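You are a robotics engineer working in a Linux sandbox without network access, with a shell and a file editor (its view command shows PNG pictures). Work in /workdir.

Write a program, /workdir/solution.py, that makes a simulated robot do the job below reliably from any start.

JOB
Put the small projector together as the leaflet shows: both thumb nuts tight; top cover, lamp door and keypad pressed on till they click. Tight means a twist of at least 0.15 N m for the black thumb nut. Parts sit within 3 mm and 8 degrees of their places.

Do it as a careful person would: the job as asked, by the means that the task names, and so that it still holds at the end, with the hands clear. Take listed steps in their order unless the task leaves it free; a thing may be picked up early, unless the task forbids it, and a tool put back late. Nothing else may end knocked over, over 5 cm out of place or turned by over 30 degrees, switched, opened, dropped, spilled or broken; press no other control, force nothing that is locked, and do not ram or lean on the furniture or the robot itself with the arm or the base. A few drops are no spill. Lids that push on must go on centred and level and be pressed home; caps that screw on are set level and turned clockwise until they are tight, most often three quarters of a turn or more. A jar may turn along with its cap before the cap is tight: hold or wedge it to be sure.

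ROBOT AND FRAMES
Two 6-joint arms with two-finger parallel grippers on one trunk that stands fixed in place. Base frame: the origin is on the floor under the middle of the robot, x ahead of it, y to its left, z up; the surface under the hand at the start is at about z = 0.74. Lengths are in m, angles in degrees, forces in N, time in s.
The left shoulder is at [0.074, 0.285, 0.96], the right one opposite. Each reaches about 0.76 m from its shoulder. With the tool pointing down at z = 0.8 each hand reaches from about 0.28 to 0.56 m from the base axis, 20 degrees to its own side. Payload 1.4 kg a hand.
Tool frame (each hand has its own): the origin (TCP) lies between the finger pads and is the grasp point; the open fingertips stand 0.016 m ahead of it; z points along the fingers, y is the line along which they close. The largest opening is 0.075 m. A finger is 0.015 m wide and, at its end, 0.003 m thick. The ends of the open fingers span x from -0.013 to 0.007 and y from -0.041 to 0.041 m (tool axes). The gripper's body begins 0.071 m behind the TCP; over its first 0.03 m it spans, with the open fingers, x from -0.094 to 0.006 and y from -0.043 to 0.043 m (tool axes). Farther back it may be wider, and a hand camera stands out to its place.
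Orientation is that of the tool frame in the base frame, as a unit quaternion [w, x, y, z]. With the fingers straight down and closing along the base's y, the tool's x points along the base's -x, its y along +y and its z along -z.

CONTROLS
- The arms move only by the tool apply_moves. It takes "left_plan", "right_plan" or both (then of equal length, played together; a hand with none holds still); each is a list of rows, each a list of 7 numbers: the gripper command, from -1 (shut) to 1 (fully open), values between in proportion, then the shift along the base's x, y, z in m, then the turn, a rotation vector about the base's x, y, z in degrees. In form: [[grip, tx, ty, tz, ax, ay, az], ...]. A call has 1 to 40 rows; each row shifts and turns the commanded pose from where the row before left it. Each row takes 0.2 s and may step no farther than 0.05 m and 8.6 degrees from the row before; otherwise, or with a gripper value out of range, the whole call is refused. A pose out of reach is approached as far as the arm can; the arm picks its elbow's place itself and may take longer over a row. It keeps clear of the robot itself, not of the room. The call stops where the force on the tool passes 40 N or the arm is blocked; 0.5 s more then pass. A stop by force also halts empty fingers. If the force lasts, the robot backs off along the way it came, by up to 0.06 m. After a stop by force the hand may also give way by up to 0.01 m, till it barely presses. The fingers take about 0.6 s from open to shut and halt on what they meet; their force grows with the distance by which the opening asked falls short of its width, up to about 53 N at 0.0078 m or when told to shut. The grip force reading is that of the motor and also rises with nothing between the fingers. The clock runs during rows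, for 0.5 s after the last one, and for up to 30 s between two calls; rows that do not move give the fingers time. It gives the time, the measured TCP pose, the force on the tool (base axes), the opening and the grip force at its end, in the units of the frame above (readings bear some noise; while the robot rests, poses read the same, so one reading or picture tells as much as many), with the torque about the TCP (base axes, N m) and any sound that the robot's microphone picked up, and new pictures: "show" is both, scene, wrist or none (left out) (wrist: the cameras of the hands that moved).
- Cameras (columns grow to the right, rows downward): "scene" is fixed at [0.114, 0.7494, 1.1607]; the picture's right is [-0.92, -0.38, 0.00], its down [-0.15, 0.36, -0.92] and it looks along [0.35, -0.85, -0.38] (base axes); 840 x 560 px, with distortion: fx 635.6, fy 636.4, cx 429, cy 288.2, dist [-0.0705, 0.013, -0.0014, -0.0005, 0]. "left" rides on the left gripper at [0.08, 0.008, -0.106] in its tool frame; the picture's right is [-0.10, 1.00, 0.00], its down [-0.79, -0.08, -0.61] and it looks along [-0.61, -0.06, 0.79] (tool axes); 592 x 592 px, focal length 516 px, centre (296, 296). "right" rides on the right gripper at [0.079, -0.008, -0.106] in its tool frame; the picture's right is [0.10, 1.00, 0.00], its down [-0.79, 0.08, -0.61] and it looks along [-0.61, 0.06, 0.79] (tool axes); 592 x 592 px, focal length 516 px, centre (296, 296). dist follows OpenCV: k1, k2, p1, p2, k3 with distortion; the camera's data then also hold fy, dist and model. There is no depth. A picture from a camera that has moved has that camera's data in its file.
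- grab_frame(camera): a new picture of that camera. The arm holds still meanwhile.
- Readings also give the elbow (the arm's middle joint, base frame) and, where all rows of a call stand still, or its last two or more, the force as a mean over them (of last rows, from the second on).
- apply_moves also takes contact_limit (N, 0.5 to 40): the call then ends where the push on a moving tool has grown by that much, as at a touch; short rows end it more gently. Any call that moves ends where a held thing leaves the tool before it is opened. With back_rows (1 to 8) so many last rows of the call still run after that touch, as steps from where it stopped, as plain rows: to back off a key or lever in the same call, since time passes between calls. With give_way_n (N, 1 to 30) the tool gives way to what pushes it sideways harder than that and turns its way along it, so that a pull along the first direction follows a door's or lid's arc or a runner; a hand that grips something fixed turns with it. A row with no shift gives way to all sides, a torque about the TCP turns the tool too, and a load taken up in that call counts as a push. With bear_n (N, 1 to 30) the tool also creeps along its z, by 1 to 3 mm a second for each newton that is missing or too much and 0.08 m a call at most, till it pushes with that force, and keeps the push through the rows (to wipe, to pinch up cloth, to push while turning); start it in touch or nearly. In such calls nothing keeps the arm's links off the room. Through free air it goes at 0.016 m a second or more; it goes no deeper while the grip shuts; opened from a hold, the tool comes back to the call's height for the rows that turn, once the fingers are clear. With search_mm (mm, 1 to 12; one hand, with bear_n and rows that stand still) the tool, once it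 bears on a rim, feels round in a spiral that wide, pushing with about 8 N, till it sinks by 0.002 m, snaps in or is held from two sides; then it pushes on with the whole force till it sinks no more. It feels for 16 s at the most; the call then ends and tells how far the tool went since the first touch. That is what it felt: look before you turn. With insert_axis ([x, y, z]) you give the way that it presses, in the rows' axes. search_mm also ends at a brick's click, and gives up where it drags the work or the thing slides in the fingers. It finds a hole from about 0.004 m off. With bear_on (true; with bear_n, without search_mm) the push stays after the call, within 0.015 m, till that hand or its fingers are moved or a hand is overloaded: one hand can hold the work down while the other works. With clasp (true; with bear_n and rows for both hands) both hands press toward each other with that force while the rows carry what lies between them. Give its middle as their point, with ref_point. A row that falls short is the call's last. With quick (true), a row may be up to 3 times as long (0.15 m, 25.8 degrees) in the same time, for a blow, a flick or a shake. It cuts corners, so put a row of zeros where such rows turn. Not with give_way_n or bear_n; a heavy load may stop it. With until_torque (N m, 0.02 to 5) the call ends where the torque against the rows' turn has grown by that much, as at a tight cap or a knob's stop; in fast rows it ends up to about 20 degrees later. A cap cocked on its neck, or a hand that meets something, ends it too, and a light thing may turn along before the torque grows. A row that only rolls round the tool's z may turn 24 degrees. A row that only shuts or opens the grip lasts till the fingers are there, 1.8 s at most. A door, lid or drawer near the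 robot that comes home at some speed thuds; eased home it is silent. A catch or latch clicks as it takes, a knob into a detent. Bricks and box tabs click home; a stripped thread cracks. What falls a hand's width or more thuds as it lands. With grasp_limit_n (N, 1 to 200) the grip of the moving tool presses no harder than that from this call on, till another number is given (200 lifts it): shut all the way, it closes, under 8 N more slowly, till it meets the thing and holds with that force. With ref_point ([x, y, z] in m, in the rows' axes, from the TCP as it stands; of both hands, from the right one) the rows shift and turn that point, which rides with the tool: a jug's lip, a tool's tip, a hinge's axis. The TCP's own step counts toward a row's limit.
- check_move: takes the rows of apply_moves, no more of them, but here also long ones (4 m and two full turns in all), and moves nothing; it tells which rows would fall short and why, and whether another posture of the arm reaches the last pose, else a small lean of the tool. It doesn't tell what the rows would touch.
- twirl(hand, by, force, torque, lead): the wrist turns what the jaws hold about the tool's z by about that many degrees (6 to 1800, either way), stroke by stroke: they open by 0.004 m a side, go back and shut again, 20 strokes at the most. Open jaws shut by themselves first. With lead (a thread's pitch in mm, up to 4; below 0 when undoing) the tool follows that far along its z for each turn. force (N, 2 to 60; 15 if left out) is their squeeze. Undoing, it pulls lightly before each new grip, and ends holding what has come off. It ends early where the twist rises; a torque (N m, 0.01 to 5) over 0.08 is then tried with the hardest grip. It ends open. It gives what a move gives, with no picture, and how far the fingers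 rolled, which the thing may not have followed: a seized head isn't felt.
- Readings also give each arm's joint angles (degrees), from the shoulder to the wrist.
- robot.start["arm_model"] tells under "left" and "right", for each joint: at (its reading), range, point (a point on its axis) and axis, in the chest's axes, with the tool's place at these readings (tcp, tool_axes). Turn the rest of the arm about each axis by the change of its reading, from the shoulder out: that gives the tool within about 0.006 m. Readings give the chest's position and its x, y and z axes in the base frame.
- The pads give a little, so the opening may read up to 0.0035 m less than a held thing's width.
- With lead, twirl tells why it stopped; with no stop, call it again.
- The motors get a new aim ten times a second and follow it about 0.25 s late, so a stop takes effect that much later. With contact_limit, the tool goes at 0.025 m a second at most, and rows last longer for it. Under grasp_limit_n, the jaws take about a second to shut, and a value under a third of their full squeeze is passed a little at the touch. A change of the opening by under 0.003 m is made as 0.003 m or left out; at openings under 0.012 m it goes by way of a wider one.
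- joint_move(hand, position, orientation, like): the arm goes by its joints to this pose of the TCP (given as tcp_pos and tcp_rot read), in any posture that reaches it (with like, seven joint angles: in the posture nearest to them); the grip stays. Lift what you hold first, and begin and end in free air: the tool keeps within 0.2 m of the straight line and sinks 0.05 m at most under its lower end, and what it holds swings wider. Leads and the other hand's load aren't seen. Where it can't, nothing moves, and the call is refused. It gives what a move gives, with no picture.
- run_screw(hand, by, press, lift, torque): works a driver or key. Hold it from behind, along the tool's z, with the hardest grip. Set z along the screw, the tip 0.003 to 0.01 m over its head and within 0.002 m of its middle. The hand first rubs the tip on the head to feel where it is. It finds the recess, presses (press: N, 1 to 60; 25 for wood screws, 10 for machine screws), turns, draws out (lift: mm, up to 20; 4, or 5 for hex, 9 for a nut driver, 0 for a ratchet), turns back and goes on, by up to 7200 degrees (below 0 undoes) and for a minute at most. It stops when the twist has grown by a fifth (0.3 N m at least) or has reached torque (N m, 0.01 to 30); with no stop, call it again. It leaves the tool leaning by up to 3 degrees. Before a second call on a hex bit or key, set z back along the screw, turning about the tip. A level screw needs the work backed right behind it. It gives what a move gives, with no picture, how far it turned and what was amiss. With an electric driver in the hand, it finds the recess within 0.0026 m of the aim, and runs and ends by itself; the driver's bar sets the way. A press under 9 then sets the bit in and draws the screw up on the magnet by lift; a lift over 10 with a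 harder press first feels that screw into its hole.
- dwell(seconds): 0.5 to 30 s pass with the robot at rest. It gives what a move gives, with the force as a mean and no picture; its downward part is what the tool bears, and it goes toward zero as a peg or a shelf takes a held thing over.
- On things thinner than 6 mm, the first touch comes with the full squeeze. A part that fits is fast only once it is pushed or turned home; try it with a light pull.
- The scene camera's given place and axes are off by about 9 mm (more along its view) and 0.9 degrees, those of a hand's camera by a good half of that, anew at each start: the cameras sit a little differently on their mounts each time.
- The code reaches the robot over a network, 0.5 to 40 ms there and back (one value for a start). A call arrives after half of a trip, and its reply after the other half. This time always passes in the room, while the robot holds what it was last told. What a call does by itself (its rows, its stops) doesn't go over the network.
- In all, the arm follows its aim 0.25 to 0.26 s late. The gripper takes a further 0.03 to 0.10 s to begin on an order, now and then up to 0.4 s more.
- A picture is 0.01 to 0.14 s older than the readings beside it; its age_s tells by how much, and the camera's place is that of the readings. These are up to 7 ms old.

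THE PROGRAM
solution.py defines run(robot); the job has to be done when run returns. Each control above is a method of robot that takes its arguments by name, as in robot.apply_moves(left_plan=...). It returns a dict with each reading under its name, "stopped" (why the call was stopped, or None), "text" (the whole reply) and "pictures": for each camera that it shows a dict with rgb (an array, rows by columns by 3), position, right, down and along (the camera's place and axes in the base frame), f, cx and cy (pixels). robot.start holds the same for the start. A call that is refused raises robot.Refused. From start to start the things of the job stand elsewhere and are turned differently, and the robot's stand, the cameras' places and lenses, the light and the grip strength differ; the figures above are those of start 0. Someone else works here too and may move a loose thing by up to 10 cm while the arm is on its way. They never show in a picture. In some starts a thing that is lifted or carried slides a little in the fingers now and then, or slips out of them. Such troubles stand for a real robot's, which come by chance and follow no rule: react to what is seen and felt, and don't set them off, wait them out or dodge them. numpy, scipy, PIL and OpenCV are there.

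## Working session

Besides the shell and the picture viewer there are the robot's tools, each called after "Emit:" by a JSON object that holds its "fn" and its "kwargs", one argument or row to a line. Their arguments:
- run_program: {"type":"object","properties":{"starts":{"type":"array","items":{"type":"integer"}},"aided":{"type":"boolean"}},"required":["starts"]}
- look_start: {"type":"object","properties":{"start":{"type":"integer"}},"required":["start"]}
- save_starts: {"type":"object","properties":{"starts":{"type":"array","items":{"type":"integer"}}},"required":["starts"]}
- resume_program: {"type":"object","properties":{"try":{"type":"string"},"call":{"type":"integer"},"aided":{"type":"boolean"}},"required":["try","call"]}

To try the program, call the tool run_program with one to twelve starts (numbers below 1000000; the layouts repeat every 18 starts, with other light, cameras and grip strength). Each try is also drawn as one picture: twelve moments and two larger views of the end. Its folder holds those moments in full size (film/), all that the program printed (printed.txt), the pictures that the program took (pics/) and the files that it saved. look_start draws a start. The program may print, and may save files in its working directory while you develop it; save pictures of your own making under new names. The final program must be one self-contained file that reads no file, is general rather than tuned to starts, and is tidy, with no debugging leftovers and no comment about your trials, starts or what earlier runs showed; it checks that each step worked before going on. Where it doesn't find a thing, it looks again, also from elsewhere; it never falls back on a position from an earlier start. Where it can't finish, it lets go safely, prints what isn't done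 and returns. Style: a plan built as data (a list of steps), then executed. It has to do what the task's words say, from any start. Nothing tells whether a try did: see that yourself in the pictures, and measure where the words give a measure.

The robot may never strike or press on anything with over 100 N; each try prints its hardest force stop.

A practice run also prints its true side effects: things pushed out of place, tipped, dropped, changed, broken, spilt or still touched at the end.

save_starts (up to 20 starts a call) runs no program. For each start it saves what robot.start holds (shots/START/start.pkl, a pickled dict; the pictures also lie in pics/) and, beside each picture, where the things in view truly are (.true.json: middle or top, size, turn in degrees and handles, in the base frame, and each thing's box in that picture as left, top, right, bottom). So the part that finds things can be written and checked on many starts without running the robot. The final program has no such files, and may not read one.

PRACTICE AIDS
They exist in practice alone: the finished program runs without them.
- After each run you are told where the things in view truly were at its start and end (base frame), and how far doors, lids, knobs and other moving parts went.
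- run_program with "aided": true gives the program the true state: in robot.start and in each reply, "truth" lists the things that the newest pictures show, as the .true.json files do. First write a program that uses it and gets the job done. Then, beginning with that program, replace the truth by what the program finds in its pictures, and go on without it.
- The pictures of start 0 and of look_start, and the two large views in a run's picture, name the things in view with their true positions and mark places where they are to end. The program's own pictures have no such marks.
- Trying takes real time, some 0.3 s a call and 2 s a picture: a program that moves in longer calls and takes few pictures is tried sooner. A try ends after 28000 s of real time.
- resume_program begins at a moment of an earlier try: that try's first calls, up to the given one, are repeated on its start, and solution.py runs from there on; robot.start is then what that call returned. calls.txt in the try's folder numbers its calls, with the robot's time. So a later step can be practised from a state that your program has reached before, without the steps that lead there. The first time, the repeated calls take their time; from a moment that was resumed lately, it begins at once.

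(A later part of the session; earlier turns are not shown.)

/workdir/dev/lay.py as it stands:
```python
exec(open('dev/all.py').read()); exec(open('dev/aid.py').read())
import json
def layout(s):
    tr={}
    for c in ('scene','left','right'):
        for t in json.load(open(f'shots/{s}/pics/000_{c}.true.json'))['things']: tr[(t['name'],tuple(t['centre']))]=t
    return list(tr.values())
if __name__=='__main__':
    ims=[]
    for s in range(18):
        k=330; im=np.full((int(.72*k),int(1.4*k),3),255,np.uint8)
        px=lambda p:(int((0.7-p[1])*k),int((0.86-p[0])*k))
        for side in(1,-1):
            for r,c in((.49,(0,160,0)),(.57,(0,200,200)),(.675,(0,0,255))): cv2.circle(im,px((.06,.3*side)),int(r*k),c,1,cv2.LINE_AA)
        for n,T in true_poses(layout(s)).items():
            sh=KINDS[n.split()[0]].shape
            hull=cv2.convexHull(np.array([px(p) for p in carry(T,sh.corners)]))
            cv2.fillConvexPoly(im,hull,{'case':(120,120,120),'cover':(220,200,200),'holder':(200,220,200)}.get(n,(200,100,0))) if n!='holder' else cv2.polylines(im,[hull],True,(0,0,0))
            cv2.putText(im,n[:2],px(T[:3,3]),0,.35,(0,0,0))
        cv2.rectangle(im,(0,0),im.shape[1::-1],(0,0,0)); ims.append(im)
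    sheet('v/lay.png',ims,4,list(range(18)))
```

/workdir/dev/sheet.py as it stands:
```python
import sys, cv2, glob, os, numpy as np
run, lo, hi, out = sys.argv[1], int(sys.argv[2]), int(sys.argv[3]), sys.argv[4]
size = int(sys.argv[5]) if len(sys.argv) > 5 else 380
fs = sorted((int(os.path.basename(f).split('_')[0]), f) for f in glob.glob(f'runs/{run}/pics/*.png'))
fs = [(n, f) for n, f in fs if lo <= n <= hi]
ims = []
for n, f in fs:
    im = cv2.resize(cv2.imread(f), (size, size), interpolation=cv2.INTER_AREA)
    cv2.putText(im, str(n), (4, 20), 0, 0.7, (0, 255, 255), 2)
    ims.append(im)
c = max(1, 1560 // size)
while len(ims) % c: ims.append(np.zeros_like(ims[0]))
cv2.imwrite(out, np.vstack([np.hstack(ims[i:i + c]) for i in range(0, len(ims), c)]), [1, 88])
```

```bash
cd /workdir; cat src/d_fit.py src/b_solids.py; nproc
```

```text
# ------------------------------------------------- fitting models to pictures

BENCH = 0.74
TABLE_COLOUR = np.array([92.0, 125.0, 166.0])
SIDE_LIGHT = np.array([0.58, 0.6, 0.64])
TO_OPPONENT = np.array([[1 / 3, 1 / 3, 1 / 3], [1.0, -1.0, 0.0], [0.0, -1.0, 1.0]]).T


def disc(radius):
    return cv2.getStructuringElement(cv2.MORPH_ELLIPSE, (2 * radius + 1, 2 * radius + 1))


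def lit(shape, T, faces, rays, camera):
    """Colours of the faces that a camera's rays meet: brighter the more they face up, and glossy at a glancing look."""
    normals, ways = shape.normals[faces] @ T[:3, :3].T, np.c_[rays, np.ones(len(rays))] @ camera[:3, :3].T
    gloss = 70 * (1 - np.abs(np.sum(normals * ways, 1)) / np.linalg.norm(ways, axis=1)) ** 5
    return shape.colours[faces] * (SIDE_LIGHT + (1 - SIDE_LIGHT) * np.clip(normals[:, 2:], -0.5, 1)) + gloss[:, None]


class View:
    """A hand camera's picture, with the camera's pose and the fingers that hide part of it."""

    def __init__(self, picture, camera, fingers=(), gain=None):
        self.f, self.centre = picture["f"], np.array([picture["cx"], picture["cy"]]) - 0.5
        self.camera, self.fingers = camera, list(fingers)
        self.raw = cv2.GaussianBlur(np.asarray(picture["rgb"], np.float32), (0, 0), 0.7)
        self.size = self.raw.shape[1::-1]
        self.gain = self.balance(np.ones(3) if gain is None else gain)
        self.rgb = (self.raw * self.gain).astype(np.float32)
        self.opponent = (self.rgb @ TO_OPPONENT).astype(np.float32)

    def balance(self, otherwise):
        """Gains that give the bench its usual colour."""
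        pixels = self.raw[::4, ::4].reshape(-1, 3) + 1
        r, g, b = pixels.T
        bench = (g > 45) & (r < 0.87 * g) & (r > 0.45 * g) & (b > 1.1 * g) & (b < 1.6 * g)
        if bench.sum() < 400:
            return otherwise
        shades = pixels[bench]
        brighter = shades[:, 1] >= np.percentile(shades[:, 1], 25)
        return TABLE_COLOUR / np.median(shades[brighter], 0)

    def pixels(self, points):
        """Pixels of points given in the camera's frame."""
        return points[:, :2] / np.maximum(points[:, 2:], 1e-3) * self.f + self.centre

    def project(self, points):
        return self.pixels(carry(inv(self.camera), np.atleast_2d(points)))

    def on_level(self, pixels, z):
        ways = np.c_[(np.atleast_2d(pixels) - self.centre) / self.f, np.ones(len(np.atleast_2d(pixels)))]
        ways = ways @ self.camera[:3, :3].T
        reach = (z - self.camera[2, 3]) / np.minimum(ways[:, 2], -0.05)
        return self.camera[:3, 3] + ways * reach[:, None]

    def inside(self, pixels, margin=0.0):
        return np.all((pixels >= margin) & (pixels <= np.array(self.size) - 1 - margin), 1)

    def sample(self, image, pixels):
        grid = pixels.astype(np.float32)
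        return cv2.remap(image, grid[..., 0], grid[..., 1], cv2.INTER_LINEAR, borderMode=cv2.BORDER_REPLICATE)

    def cover(self, scene, margin=0):
        """A mask of the pixels that a scene covers."""
        mask = np.zeros(self.size[::-1], np.uint8)
        for shape, T in scene:
            spots = np.clip(self.project(carry(T, shape.corners)), -4000, 4000).astype(np.int32)
            for corners in np.split(spots, shape.starts[1:]):
                cv2.fillConvexPoly(mask, cv2.convexHull(corners), 1)
        return cv2.dilate(mask, disc(margin)) > 0

    def hidden(self):
        """The pixels that the hand takes up."""
        mask = self.cover(self.fingers, 6)
        mask[int(0.8 * len(mask)):] = True
        return mask

    def bare(self):
        """For each pixel, how much it looks like the bench, in the light or in a shadow."""
        r, g, b = np.log(cv2.GaussianBlur(self.rgb, (0, 0), 1.2) / TABLE_COLOUR + 0.01).transpose(2, 0, 1)
        off = ((r - g) / 0.15) ** 2 + ((b - g) / 0.11) ** 2 + ((g + 0.2) / 0.6) ** 4
        return (1 / (1 + off ** 3)).astype(np.float32)

    def without_colours(self):
        lean = copy.copy(self)
        lean.raw = lean.rgb = lean.opponent = None
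        return lean

    def draw(self, pixels, scene):
        """Depth, scene index, face and colour that the scene shows at these pixels."""
        rays = (pixels - self.centre) / self.f
        depth, thing, face = np.full(len(rays), 9.0), np.full(len(rays), -1), np.full(len(rays), -1)
        colour = np.tile(TABLE_COLOUR * 0.88, (len(rays), 1))
        back = inv(self.camera)
        for index, (shape, T) in enumerate(scene):
            faces = shape.cast(back @ T, rays, depth)
            hit = faces >= 0
            thing[hit], face[hit] = index, faces[hit]
            colour[hit] = lit(shape, T, faces[hit], rays[hit], self.camera)
        return depth, thing, face, colour


SWELL = 0.6


class Outline:
    """The points on a thing's edges that a view should show, and what the picture has near them."""

    def __init__(self, view, shape, T, others=(), most=900):
        self.view = view
        local = inv(view.camera) @ T
        e = shape.edge_points
        sight = e[:, :3] - inv(local)[:3, 3]
        front1, front2 = np.sum(sight * e[:, 6:9], 1) < 0, np.sum(sight * e[:, 9:12], 1) < 0
        rim = front1 != front2
        seen = carry(local, e[:, :3])
        keep = (rim | (front1 & front2 & (e[:, 12] == 0))) & (seen[:, 2] > 0.03) & view.inside(view.pixels(seen), 4)
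        keep = np.flatnonzero(keep)
        if len(keep) > 3 * most:
            keep = keep[np.linspace(0, len(keep) - 1, 3 * most).astype(int)]
        e, sight, rim, seen = e[keep], sight[keep], rim[keep], seen[keep]
        across = np.cross(sight, e[:, 3:6])
        across /= np.linalg.norm(across, axis=1)[:, None] + 1e-12
        n1, n2, bevel = e[:, 6:9], e[:, 9:12], e[:, 13:14] * (1 - e[:, 12:13])
        across *= np.where(np.sum(across * (n1 + n2), 1) < 0, -1, 1)[:, None]
        normal = (across @ local[:3, :3].T)[:, :2]
        normal /= np.linalg.norm(normal, axis=1)[:, None] + 1e-12
        spots = view.pixels(seen)
        n = len(spots)
        scene = [(shape, T), *others, *view.fingers]
        probes = np.vstack([spots + normal * step for step in (-0.6, 0.6, -2.0, 2.0)])
        depth, thing, face, colour = (a.reshape(4, n, *a.shape[1:]) for a in view.draw(probes, scene))
        own = (thing == 0) & (shape.owner[face * (thing == 0)] == e[:, 15])
        good = (own[0] | own[1]) & (depth[:2].min(0) > seen[:, 2] - 0.002)
        good &= ~((thing[2:] > 0) & (depth[2:] < seen[:, 2])).any(0)
        self.inner, self.outer = colour[2] @ TO_OPPONENT, colour[3] @ TO_OPPONENT
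        contrast = np.linalg.norm(self.outer - self.inner, axis=1)
        good &= (contrast > 14) & (np.abs(colour[0] - colour[2]).max(1) + np.abs(colour[1] - colour[3]).max(1) < 25)
        nearer = np.where((np.sum(across * n1, 1) < np.sum(across * n2, 1))[:, None], n1, n2)
        points = e[:, :3] - bevel * np.where(rim[:, None], nearer, (n1 + n2) / 2)
        good = np.flatnonzero(good)
        if len(good) > most:
            good = good[np.linspace(0, len(good) - 1, most).astype(int)]
        self.points, self.normal, self.solid = points[good], normal[good], e[good, 15].astype(int)
        self.inner, self.outer = self.inner[good], self.outer[good]
        self.trust = e[good, 14] * np.clip(contrast[good] / 50, 0.3, 1) * np.where(rim[good] | (bevel[good, 0] == 0), 1, 0.4)
        self.spots = view.pixels(carry(local, self.points))

    def __len__(self):
        return len(self.points)

    def by_direction(self, weights=1.0):
        """How much the points tell of a shift in each of several directions of the picture."""
        angles = np.radians(np.arange(0, 180, 15))
        return (self.trust * weights) @ (self.normal @ [np.cos(angles), np.sin(angles)]) ** 2

    def search(self, reach):
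        """Rates each place within reach pixels across each edge, and keeps the best few."""
        steps = np.arange(-reach - 3, reach + 3.01, 0.5)
        along = self.normal[:, ::-1] * (-1, 1)
        line = self.spots[:, None] + self.normal[:, None] * steps[:, None]
        shades = sum(self.view.sample(self.view.opponent, line + along[:, None] * k) for k in (-1.2, 0, 1.2)) / 3
        wanted = self.outer - self.inner
        contrast = np.linalg.norm(wanted, axis=1)[:, None]
        level = np.einsum("nsc,nc->ns", shades, wanted / contrast)
        slope = level[:, 4:] - level[:, :-4]
        before, after = shades[:, 1:-11], shades[:, 11:-1]
        step = after - before
        rise = level[:, 11:-1] - level[:, 1:-11]
        likeness = np.clip(rise / (np.linalg.norm(step, axis=2) + 2), 0, 1) ** 2
        weights = np.array([0.5, 1.0, 1.0])
        off = sum(np.sum(((found - due[:, None]) * weights) ** 2, 2) for found, due in ((before, self.inner), (after, self.outer)))
        middle = slope[:, 4:-4]
        quality = np.clip(middle / (0.3 * contrast + 3), 0, 1) * likeness / (1 + off / 60 ** 2)
        left, right = slope[:, 3:-5], slope[:, 5:-3]
        quality *= (middle >= left) & (middle > right)
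        best = np.argsort(-quality, 1)[:, :4]
        pick = lambda a: np.take_along_axis(a, best, 1)
        bend = np.minimum(pick(left + right - 2 * middle), -1e-6)
        self.found = steps[6:-6][best] + np.clip(0.25 * pick(left - right) / bend, -0.25, 0.25)
        self.quality = pick(quality)

    def misses(self, local, spread):
        """For a pose in the camera: pixels to the matching edges, their weights, the points, the slopes."""
        seen = carry(local, self.points)
        moved = np.sum((self.view.pixels(seen) - self.spots) * self.normal, 1)
        miss = self.found - moved[:, None]
        weight = self.quality / (1 + (miss / spread) ** 2) ** 2
        best = weight.argmax(1)
        rows = np.arange(len(best))
        slopes = np.c_[self.normal, -np.sum(self.normal * seen[:, :2], 1) / seen[:, 2]] * (self.view.f / seen[:, 2:])
        return miss[rows, best], weight[rows, best] * self.trust, seen, slopes

    def best_shift(self, reach):
        """The shift in the picture that puts the most points on edges."""
        grid = np.mgrid[-reach:reach + 1, -reach:reach + 1].reshape(2, -1).T
        grid = grid[np.hypot(*grid.T) <= reach]
        steps = np.arange(-reach, reach + 1)
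        table = (self.quality[:, :, None] / (1 + ((self.found[:, :, None] - steps) / 2.0) ** 2)).max(1)
        index = np.rint(self.normal @ grid.T).astype(int) + reach
        votes = self.trust @ np.take_along_axis(table, index, 1)
        return grid[np.argmax(votes * (1 - 0.1 * np.sum(grid ** 2, 1) / reach ** 2))]


class Fit:
    """A fitted pose, the share of edge points that matched, in all and in the worst direction, and the picture's information."""

    def __init__(self, T, share=0.0, worst=0.0, count=0, information=None):
        self.T, self.share, self.worst, self.count = T, share, worst, count
        self.information = np.zeros((6, 6)) if information is None else information


def twist(T, reference):
    """Shift (mm) and turn (degrees) that take the reference pose to T."""
    return np.r_[(T[:3, 3] - reference[:3, 3]) * 1000, turn_of(T[:3, :3] @ reference[:3, :3].T)]


def twisted(T, by):
    return pose(T[:3, 3] + by[:3] / 1000, turn(by[3:]) @ T[:3, :3])


def belief(shift, turning, axes=np.eye(3)):
    """Information matrix of spreads in mm and degrees along and about the given axes."""
    spreads = np.r_[np.ones(3) * shift, np.ones(3) * turning]
    frame = np.kron(np.eye(2), axes)
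    return frame @ np.diag(spreads ** -2.0) @ frame.T


def fit_pose(view, shape, T, prior, others=(), reach=14, expected=None):
    """Moves a thing's model from pose T onto its edges in the picture, all of which may show a little too far out or in."""
    expected = T if expected is None else expected
    back, R = inv(view.camera), view.camera[:3, :3]
    result = Fit(T)
    for span, spreads in ((reach, (5, 4, 3, 3, 2)), (7, (3, 2, 2, 1.5)), (4, (1.5, 1, 1, 1))):
        if span > reach:
            continue
        outline = Outline(view, shape, T, others)
        if len(outline) < 12:
            return Fit(T)
        outline.search(span)
        if span > 7:
            shift = outline.best_shift(span)
            depth = carry(back @ T, outline.points)[:, 2].mean()
            T = shifted(T, R @ np.r_[shift * depth / view.f, 0])
        noise = 0.5 * np.sqrt(max(1.0, outline.trust.sum() / 25))
        for spread in spreads:
            miss, weight, seen, slopes = outline.misses(back @ T, spread)
            slopes = slopes @ R.T
            arms = carry(view.camera, seen) - T[:3, 3]
            J = np.c_[slopes / 1000, np.radians(np.cross(arms, slopes))]
            weighted = (J - weight @ J / (weight.sum() + (noise / SWELL) ** 2)).T * weight / noise ** 2
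            information, pull = weighted @ J, weighted @ miss - prior @ twist(T, expected)
            T = twisted(T, np.linalg.solve(information + prior, pull))
        miss, weight = outline.misses(back @ T, 2.5)[:2]
        matched = np.clip(weight / outline.trust / 0.35, 0, 1) * (np.abs(miss) < 1.8)
        worst = np.min((outline.by_direction(matched) + 4) / (outline.by_direction() + 4))
        result = Fit(T, float(matched @ outline.trust / outline.trust.sum()), float(worst), len(outline), information)
    return result


# ------------------------------------------------------------ solid models

class Solid:
    """A convex body between two rings of corners; given in mm, kept in m."""

    def __init__(self, first, second, colour, bevel=0.0, trust=1.0):
        first, second = np.asarray(first, float), np.asarray(second, float)
        n = len(first)
        self.corners = np.vstack([first, second]) / 1000
        sides = np.cross(np.roll(second, -1, 0) - first, np.roll(first, -1, 0) - second)
        ends = [np.cross(ring, np.roll(ring, -1, 0)).sum(0) for ring in (first, second)]
        normals = np.vstack([sides, ends])
        middles = np.vstack([(first + np.roll(second, -1, 0)) / 2, first.mean(0), second.mean(0)])
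        normals *= np.sign(np.sum(normals * (middles - self.corners.mean(0) * 1000), 1))[:, None]
        self.normals = normals / np.linalg.norm(normals, axis=1)[:, None]
        self.offsets = (self.corners @ self.normals.T).max(0)
        self.colour, self.bevel, self.trust = colour, bevel / 1000, trust
        after = [(i + 1) % n for i in range(n)]
        self.edges = [(i + n * k, after[i] + n * k, i, n + k, False) for k in (0, 1) for i in range(n)]
        self.edges += [(after[i], after[i] + n, i, after[i], n > 8) for i in range(n)]

    def moved(self, T):
        other = copy.copy(self)
        other.corners, other.normals = carry(T, self.corners), self.normals @ T[:3, :3].T
        other.offsets = (other.corners @ other.normals.T).max(0)
        return other


def span_of(value):
    return sorted(value) if np.ndim(value) else (-value, value)


def prism(outline, span, colour, axis=2, bevel=0.0, trust=1.0):
    return Solid(*(np.insert(np.asarray(outline, float), axis, end, 1) for end in span_of(span)), colour, bevel, trust)


def rectangle(x, y, z):
    (x0, x1), (y0, y1) = span_of(x), span_of(y)
    return [(x0, y0, z), (x1, y0, z), (x1, y1, z), (x0, y1, z)]


def box(x, y, z, colour, bevel=0.0, trust=1.0):
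    return Solid(*(rectangle(x, y, end) for end in span_of(z)), colour, bevel, trust)


def rod(centre, radius, span, colour, axis=2, bevel=0.0, trust=1.0, n=20):
    angles = np.arange(n) * 2 * np.pi / n
    radius = radius * 2 / (1 + np.cos(np.pi / n))
    return prism(np.c_[np.cos(angles), np.sin(angles)] * radius + centre, span, colour, axis, bevel, trust)


class Shape:
    """A thing made of solids, with points along its edges."""

    def __init__(self, solids, spacing=1.2):
        self.solids = solids
        corners = np.vstack([s.corners for s in solids])
        self.low, self.high = corners.min(0), corners.max(0)
        self.corners = corners
        self.starts = np.cumsum([0] + [len(s.corners) for s in solids])[:-1]
        self.first_face = np.cumsum([0] + [len(s.normals) for s in solids])
        self.normals = np.vstack([s.normals for s in solids])
        self.colours = np.vstack([np.tile(s.colour, (len(s.normals), 1)) for s in solids]).astype(float)
        self.owner = np.repeat(np.arange(len(solids)), np.diff(self.first_face))
        rows = []
        for index, s in enumerate(solids):
            for a, b, f, g, smooth in s.edges if s.trust else ():
                along = s.corners[b] - s.corners[a]
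                size = length(along) * 1000
                if size < 0.3:
                    continue
                n = max(1, int(size / spacing))
                for t in (np.arange(n) + 0.5) / n:
                    rows.append([*(s.corners[a] + t * along), *(along / length(along)), *s.normals[f],
                                 *s.normals[g], smooth, s.bevel, s.trust, index])
        self.edge_points = np.array(rows).reshape(-1, 16)

    def cast(self, T, rays, depth):
        """Faces that rays (x/z, y/z) of a camera meet nearer than depth, which is updated."""
        faces = np.full(len(rays), -1)
        seen = carry(T, self.corners)
        if seen[:, 2].max() < 0.01:
            return faces
        spots = seen[:, :2] / np.maximum(seen[:, 2:], 1e-3)
        low, high = np.minimum.reduceat(spots, self.starts), np.maximum.reduceat(spots, self.starts)
        near = np.flatnonzero(np.all((rays >= low.min(0)) & (rays <= high.max(0)), 1))
        if not len(near):
            return faces
        u, v = rays[near].T
        ways, eye = np.c_[u, v, np.ones(len(u))] @ T[:3, :3], inv(T)[:3, 3]
        for index, s in enumerate(self.solids):
            (u0, v0), (u1, v1) = low[index], high[index]
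            k = np.flatnonzero((u >= u0) & (u <= u1) & (v >= v0) & (v <= v1))
            if not len(k):
                continue
            slope = s.normals @ ways[k].T + 1e-12
            t = (s.offsets - s.normals @ eye)[:, None] / slope
            entry = np.where(slope < 0, t, -np.inf)
            face, enter = entry.argmax(0), entry.max(0)
            hit = (enter < np.where(slope > 0, t, np.inf).min(0)) & (enter > 0) & (enter < depth[near[k]])
            depth[near[k[hit]]] = enter[hit]
            faces[near[k[hit]]] = self.first_face[index] + face[hit]
        return faces

2
```

```bash
cd /workdir; cat > dev/crops.py <<'E'
import sys, cv2, numpy as np
run = sys.argv[1]; ims = []
for item in sys.argv[2:]:
    n, x, y = item.split(',')
    import glob
    f = glob.glob(f'runs/{run}/pics/{int(n):03d}_*.png')[0]
    im = cv2.imread(f); x, y = int(x), int(y)
    c = im[max(0, y - 65):max(0, y - 65) + 130, max(0, x - 65):max(0, x - 65) + 130]
    c = cv2.resize((255 * (c / 255.) ** 0.55).astype(np.uint8), (390, 390), interpolation=cv2.INTER_CUBIC)
    cv2.putText(c, n, (4, 20), 0, 0.7, (0, 255, 255), 2); ims.append(c)
while len(ims) % 4: ims.append(np.zeros_like(ims[0]))
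cv2.imwrite('v/c.jpg', np.vstack([np.hstack(ims[i:i + 4]) for i in range(0, len(ims), 4)]))
E
python dev/crops.py 044_start512 633,300,240 641,305,290 646,330,145 649,310,250 656,305,295 755,60,160 759,190,150 762,280,225 769,305,290 793,305,235 796,305,245 898,310,235; python dev/sheet.py 044_start512 913 1262 v/a.jpg 195; ls dev; cat dev/dry.py | head -60; cat dev/trace.py
```

```text
aid.py
aided.py
all.py
base.py
bchk.py
bm.py
body.py
cal.py
cal2.py
cr.py
crop.py
crops.py
det1.py
det2.py
det3.py
det4.py
det5.py
drop.py
drops.py
dry.py
e1.py
e10.py
e11.py
e12.py
e13.py
e14.py
e2.py
e3.py
e4.py
e5.py
e6.py
e7.py
e8.py
e9.py
ed.py
ends.py
err1.py
err2.py
fal.py
far.py
flip.py
flipit.py
fstat.py
kchk.py
lag.py
lay.py
mcase.py
mcase2.py
mfinger.py
mparts.py
mv.py
mv0.py
mv1.py
mv2.py
mv3.py
nutcmp.py
peek.py
ref.py
rep.py
searches.py
sheet.py
show.py
st.py
sv.py
t_mount.py
tone.py
tq.py
tr.sh
trace.py
vis.py
worst.py
# planner only: all layouts, perfect execution
exec(open('dev/lay.py').read().split("if __name__")[0])
import pickle,time,sys
class FA:
    def __init__(s,h,w): s.hand=h; s.side=SIDES[h]; s.eye=w.eyes[h]
class FJ: pass
def make(s):
    j=FJ(); m=pose([.08,0,-.106],np.array([[0,1,0],[-.79,0,-.61],[-.61,0,.79]]).T); m=pose(m[:3,3],turn(turn_of(m)))
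    j.world=w=Map({h:m for h in SIDES}); j.arms={h:FA(h,w) for h in SIDES}; j.bench=Bench(scene_view(pickle.load(open(f'shots/{s}/start.pkl','rb'))['pictures']['scene']))
    tr=layout(s); P=true_poses(tr)
    for t in tr:
        if t['name']=='exhaust fan' and t['tilt']>45: P['fan']=flat(*t['centre'],t['yaw'])@pose((0,0,0),rx(90))@flat(0,0,-.025)
    for n,T in P.items(): w.put(w[n],T,np.ones(6))
    near=min(P['holder'][0,3]-.075,min(carry(T,w[n].shape.corners)[:,0].min() for n,T in P.items())-.01); g=j.bench.points
    j.bench.votes[0]=1; j.bench.votes[1][(g[...,0]>near)&(g[...,0]<near+.42)&(np.abs(g[...,1])<.7)]=1
    for n,y in(('keypad',0.1),('door',0.35)):
        room=j.bench.room([(t.shape,t.T) for t in w.known()]); d=np.hypot(g[...,0]-near-.05,g[...,1]-y)+9*(room<.05); p=g[np.unravel_index(d.argmin(),d.shape)]
        w.put(w[n],flat(*p,BENCH,37*s),np.ones(6))
    return j
def move(j,t,goals,final,reserved=()):
    out=''
    for hop in range(5):
        r=Route(j,t,goals,final,reserved); arm,g,start,c=r.first_grip()
        if arm is None: return out+' FAIL'
        T,isgoal,c2=r.destination(arm,g); out+=f' {arm.hand[0]}{tilt_of(start@g.approach.G):.0f}'+'k'*(g.approach is not g)+'L'*int(lean_of(T)>45) + (f'({c:.1f})' if hop==0 else '')
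        j.world.put(t,T,np.ones(6))
        t.hops+=1
        if isgoal or reserved: return out
    return out+' LOOP'
for s in map(int,sys.argv[1:]):
    t0=time.time(); j=make(s); w=j.world; case=w['case']; T=best_case_place(j)
    print('==',s,'case',case.T[:2,3],round(yaw_of(case.T)),'->',T[:2,3],round(yaw_of(T)),'%.1fs'%(time.time()-t0)); out=[]
    moves=gap_between(T,case.T)[0]>1e-6; t1=time.time()
    for rep in range(2):
        for t in w.known(case):
            if t.name in SEATS and t.sort!='cover':
                a=moves and in_the_way(t,T,.015); b=not a and hemmed_in(j,t,T)
                if a or b: out.append(('*' if a else '#')+t.name+move(j,t,copies(t.sort,T@SEATS[t.name].in_case),lambda a,P:seat_cost(a,t.sort,P),seated_scene(T,t.name)))
    print('   clearing %.1fs'%(time.time()-t1),[o for o in out])
    if moves: out.append('case'+move(j,case,T[None],bench_cost))
    for n,seat in SEATS.items():
        t=w[n]; out.append(n+move(j,t,copies(t.sort,case.T@seat.in_case),lambda a,P:seat_cost(a,t.sort,P))); w.put(t,case.T@seat.in_case,np.ones(6),case); t.fitted=True
    print('  ',' | '.join(o for o in out if 'FAIL' in o or len(o.split())>2+(o[:3] in('nut','spa')) or float(o.split('(')[1].split(')')[0])>5),'%.1fs'%(time.time()-t0),flush=True)

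# ======== development instrumentation
import pickle,time,traceback,os,io,zlib,sys
np.set_printoptions(precision=1,suppress=True,linewidth=200)
DEV=dict(log=[],t=0.0,truth={},verbose=False,t0=time.time(),out=None,brief=[],n=0,step=0)
def say(*a):
    if DEV['out'] is None: DEV['out']=open('trace.txt','w')
    print(f"{DEV['t']:6.1f}",*a,file=DEV['out'],flush=True)
def extra(o): return {k:v for k,v in o.items() if not k.startswith('stopped in') and not any(k.startswith(p) for p in('left_','right_','chest','truth','pictures','text','time_s')) and 'allow a turn' not in k and 'so far' not in k and v}
class Proxy:
    def __init__(s,r): s._r=r; s.start=r.start; s.Refused=r.Refused
    def __getattr__(s,n):
        f=getattr(s._r,n)
        def call(**k):
            o=f(**k); DEV['t']=o.get('time_s',DEV['t']); DEV['n']+=1
            if n=='grab_frame': DEV['truth']=o.get('truth')
            elif extra(o): say('      !',n,{a:b for a,b in k.items() if 'plan' not in a},extra(o))
            return o
        return call
def wrap_(cls,name,before=None,after=None):
    f=getattr(cls,name)
    def g(self,*a,**k):
        c=before(self,*a,**k) if before else None
        r=f(self,*a,**k)
        if after: after(self,r,c,*a,**k)
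        return r
    setattr(cls,name,g)
_obs=Map.observe
def observe_(self,view,thing,wanted):
    T=thing.T; P=self.P[thing.slot,thing.slot].copy(); f=_obs(self,view,thing,wanted); d=twist(f.T,T); slack=1 if np.trace(f.doubt)>25 else None
    if f.count>=25 and (DEV['verbose'] or not thing.fitted or thing.sort in('nut','cover')): view.__dict__.setdefault('notes',[]).append(f"{thing.name}{'' if slack is None else '~'} {f.share:.2f}/{f.worst:.2f}/{f.count}"+(f" s{f.surprise:.0f}" if f.surprise>8 else '')+(f" d{length(d[:3]):.1f},{length(d[3:]):.1f}")+('' if f.good else ' REJ'))
    return f
Map.observe=observe_
def snap(job,arm,view):
    DEV['log'].append(dict(t=DEV['t'],hand=arm.hand,jpg=cv2.imencode('.jpg',np.clip(view.raw,0,255).astype(np.uint8),[1,94])[1],f=view.f,centre=view.centre,cam=view.camera,tool=arm.T,read=view.read,opening=arm.opening,things={t.name:t.T for t in job.world.known()},truth=DEV['truth'],held=arm.held and arm.held.name,parts=sum(t.fitted for t in job.world.known())))
def after_see(job,r,c,arm,*w):
    snap(job,arm,job.view); say(f"    see#{len(DEV['log'])-1}",' | '.join(getattr(job.view,'notes',[])))
wrap_(Scout,'see',after=after_see)
def after_scan(job,r,c,arm):
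    snap(job,arm,job.view); say(f"    scan#{len(DEV['log'])-1}",arm.hand,' '.join(f'{t.name}:{t.merit:.1f}' for t in r),'| missing',len(job.missing()))
wrap_(Scout,'scan',after=after_scan)
def note(x): DEV['brief'].append(x)
wrap_(Scout,'find',before=lambda j,t:j.missing() and (say('  FIND',t.name,[m.name for m in j.missing()]),note('F')))
wrap_(Scout,'chart',after=lambda j,r,c,v:(say('  CHART',[t.name for t in j.missing()],{t.name:(*(t.T[:3,3]*1000).round().astype(int).tolist(),round(yaw_of(t.T)),round(lean_of(t.T))) for t in j.world.known()}),note(f'{len(v)}v')))
wrap_(Arm,'settle',before=lambda a,*x,**k:DEV['t'],after=lambda a,r,c,T,*x,**k:say('    settled',a.miss(T),'%.0fs'%(DEV['t']-c)))
wrap_(Arm,'descend',after=lambda a,r,c,T,*x,**k:say('    descended',a.miss(T)))
wrap_(Arm,'push',after=lambda a,r,c,T:say('    pushed',a.clicked,twist(a.T,T)))
wrap_(Arm,'set_grip',after=lambda a,r,c,o,**k:o==0 and say('    closed %.1f'%(a.opening*1000),a.reply[a.hand+'_grasp_force']))
wrap_(Job,'pick',before=lambda j,a,t,g,s:say('  PICK',t.name,a.hand,'at',s[:2,3]*1000,'tilt %.0f w %.0f'%(tilt_of(s@g.G),g.width*1000),'' if g.approach is g else 'SKEW %.0f'%(g.approach.width*1000)))
wrap_(Job,'set_down',before=lambda j,a,T:(say('  SET',a.held.name,T[:2,3]*1000,round(yaw_of(T)),'lean %.0f'%lean_of(T)),note('h')))
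wrap_(Job,'insert',before=lambda j,a,S:say('  INSERT',a.held.name,a.hand,'tilt %.0f'%tilt_of(S@inv(a.held.local))))
wrap_(Job,'feel_in',after=lambda j,r,c,a,goal,*e:(say('    felt',r,twist(a.T,goal(0)),a.reply[a.hand+'_contact_force'],'z %.1f'%(a.read[2,3]*1000)),r or note('x')))
def before_seated(j,t):
    L=inv(j.world[SEATS[t.name].host].T)@t.T; S=min(copies(t.sort,SEATS[t.name].S),key=lambda S:gap_between(L,S)[1]); return twist(L,S),t.parent
def after_seated(j,r,c,t):
    if r or c[1] is not None: say('    seated' if r else '    NOT SEATED',c[0]); r or note('N')
wrap_(Job,'check_seat',before=before_seated,after=after_seated)
wrap_(Scout,'rummage',after=lambda j,r,c,t:t.known and (say('    RUMMAGED',t.name,'%.2f'%t.merit,t.T[:3,3]*1000,'lean %.0f'%lean_of(t.T)),note('U')))
def after_play(a,r,c,path,*x,**k): DEV.setdefault('moves',[]).append(dict(t=DEV['t'],side=a.side,before=c,aim=a.aim,read=a.read,F=a.reply[a.hand+'_contact_force'],M=a.reply[a.hand+'_wrist_torque'],why=r,held=a.held and a.held.name,opening=a.opening))
wrap_(Arm,'play',before=lambda a,*x,**k:(a.aim,a.read),after=after_play)
wrap_(Map,'touches',before=lambda w,t,h,S,x:say('    touches',twist(t.T,h.T@S)))
wrap_(Thing,'forget',before=lambda t:t.known and DEV['step'] and (say('  FORGET',t.name),note('g')))
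wrap_(Job,'feel_rim',after=lambda j,r,c,*a:say('    rim %.1f'%(r*1000)))
wrap_(Bench,'block',before=lambda b,c:(say('  BLOCK',c.sum()),note('B')))
wrap_(Job,'rake',before=lambda j,t,*a:(say('  RAKE',t.name,t.T[:3,3]*1000,yaw_of(t.T)),note('R')),after=lambda j,r,c,t,*a:say('  raked',t.T[:3,3]*1000,yaw_of(t.T)))
wrap_(Job,'stroke',after=lambda j,r,c,a,at,*x:say('    stroke',round(r[0]),'%.2f'%r[1],x[2:],[round(v*100) for v in x[1][-3:]],twist(a.T,at(r[0])),a.force,a.torque,'%.1f'%(a.opening*1000)))
def before_recover(j,*a):
    say('  RECOVER',a and a[0] and a[0].name); note('T')
wrap_(Job,'recover',before=before_recover)
_ti=Trouble.__init__
def ti_(s,*a): _ti(s,*a); say('  TROUBLE',*a)
Trouble.__init__=ti_
SHARED={**{id(k):('kind',n) for n,k in KINDS.items()},**{id(k.shape):('shape',n) for n,k in KINDS.items()}}
class Pk(pickle.Pickler):
    def persistent_id(s,o):
        if isinstance(o,Proxy): return ('robot',0)
        if isinstance(o,type) and globals().get(o.__name__) is o and o is not Rotation: return ('cls',o.__name__)
        return SHARED.get(id(o))
def dump(job,i):
    j=copy.copy(job); j.view=None; j.lookouts={a:l.view for a,l in job.lookouts.items()}; j.bench=copy.copy(job.bench); j.bench.points=j.bench.ground=None
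    c=job.world['case']; sh,c.shape=c.shape,None; b=io.BytesIO(); Pk(b).dump(j); c.shape=sh
    pickle.dump(dict(step=i,t=DEV['t'],job=zlib.compress(b.getvalue())),open(f'state{i}.pkl','wb'))
def restore(robot,blob):
    d=pickle.loads(blob)
    class Up(pickle.Unpickler):
        def persistent_load(s,p): return robot if p[0]=='robot' else globals()[p[1]] if p[0]=='cls' else KINDS[p[1]] if p[0]=='kind' else KINDS[p[1]].shape
    j=Up(io.BytesIO(zlib.decompress(d['job']))).load(); b=j.bench; DEV['t']=d['t']
    b.points=b.CORNER+np.moveaxis(np.indices(b.SIZE),0,-1)*b.CELL; b.ground=np.dstack([b.points,np.full(b.SIZE,BENCH)]).reshape(-1,3)
    j.lookouts={a:Lookouts(a,v,b.places) for a,v in j.lookouts.items()}
    j.world['case'].shape=Shape(case_solids(min(12,sum(t.fitted for t in j.world.known()))))
    return j,d['step']
def save_logs():
    pickle.dump(DEV['log'],open('log.pkl','wb')); pickle.dump(DEV.get('moves'),open('moves.pkl','wb'))
_carry=carry_out
def carry_out(job,step):
    i=PLAN.index(step) if step in PLAN else 99
    if i>DEV.get('stop',99) and i<99: return 'stopped for the test'
    say('STEP',i,step.words,'call',DEV['n']); DEV['step']=i; note(f' {i}:')
    if 0<i<99: dump(job,i)
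    return _carry(job,step)
_run=run
def run(robot):
    global Job
    robot=Proxy(robot)
    try:
        if 'BLOB' in globals():
            job,first=restore(robot,BLOB)
            if 'patch' in globals(): patch(job)
            for step in PLAN[first:]:
                why=carry_out(job,step)
                if why: print('FAILED',step.words,why); break
            carry_out(job,LAST_STEP)
        else: _run(robot)
    except Exception: traceback.print_exc(file=sys.stdout); say(traceback.format_exc())
    finally:
        save_logs(); import re; print(re.sub(r' \d+:(?= |$)','',''.join(DEV['brief'])),'| step',DEV['step'],'real %.0f cpu %.0f'%(time.time()-DEV['t0'],time.process_time()))
```

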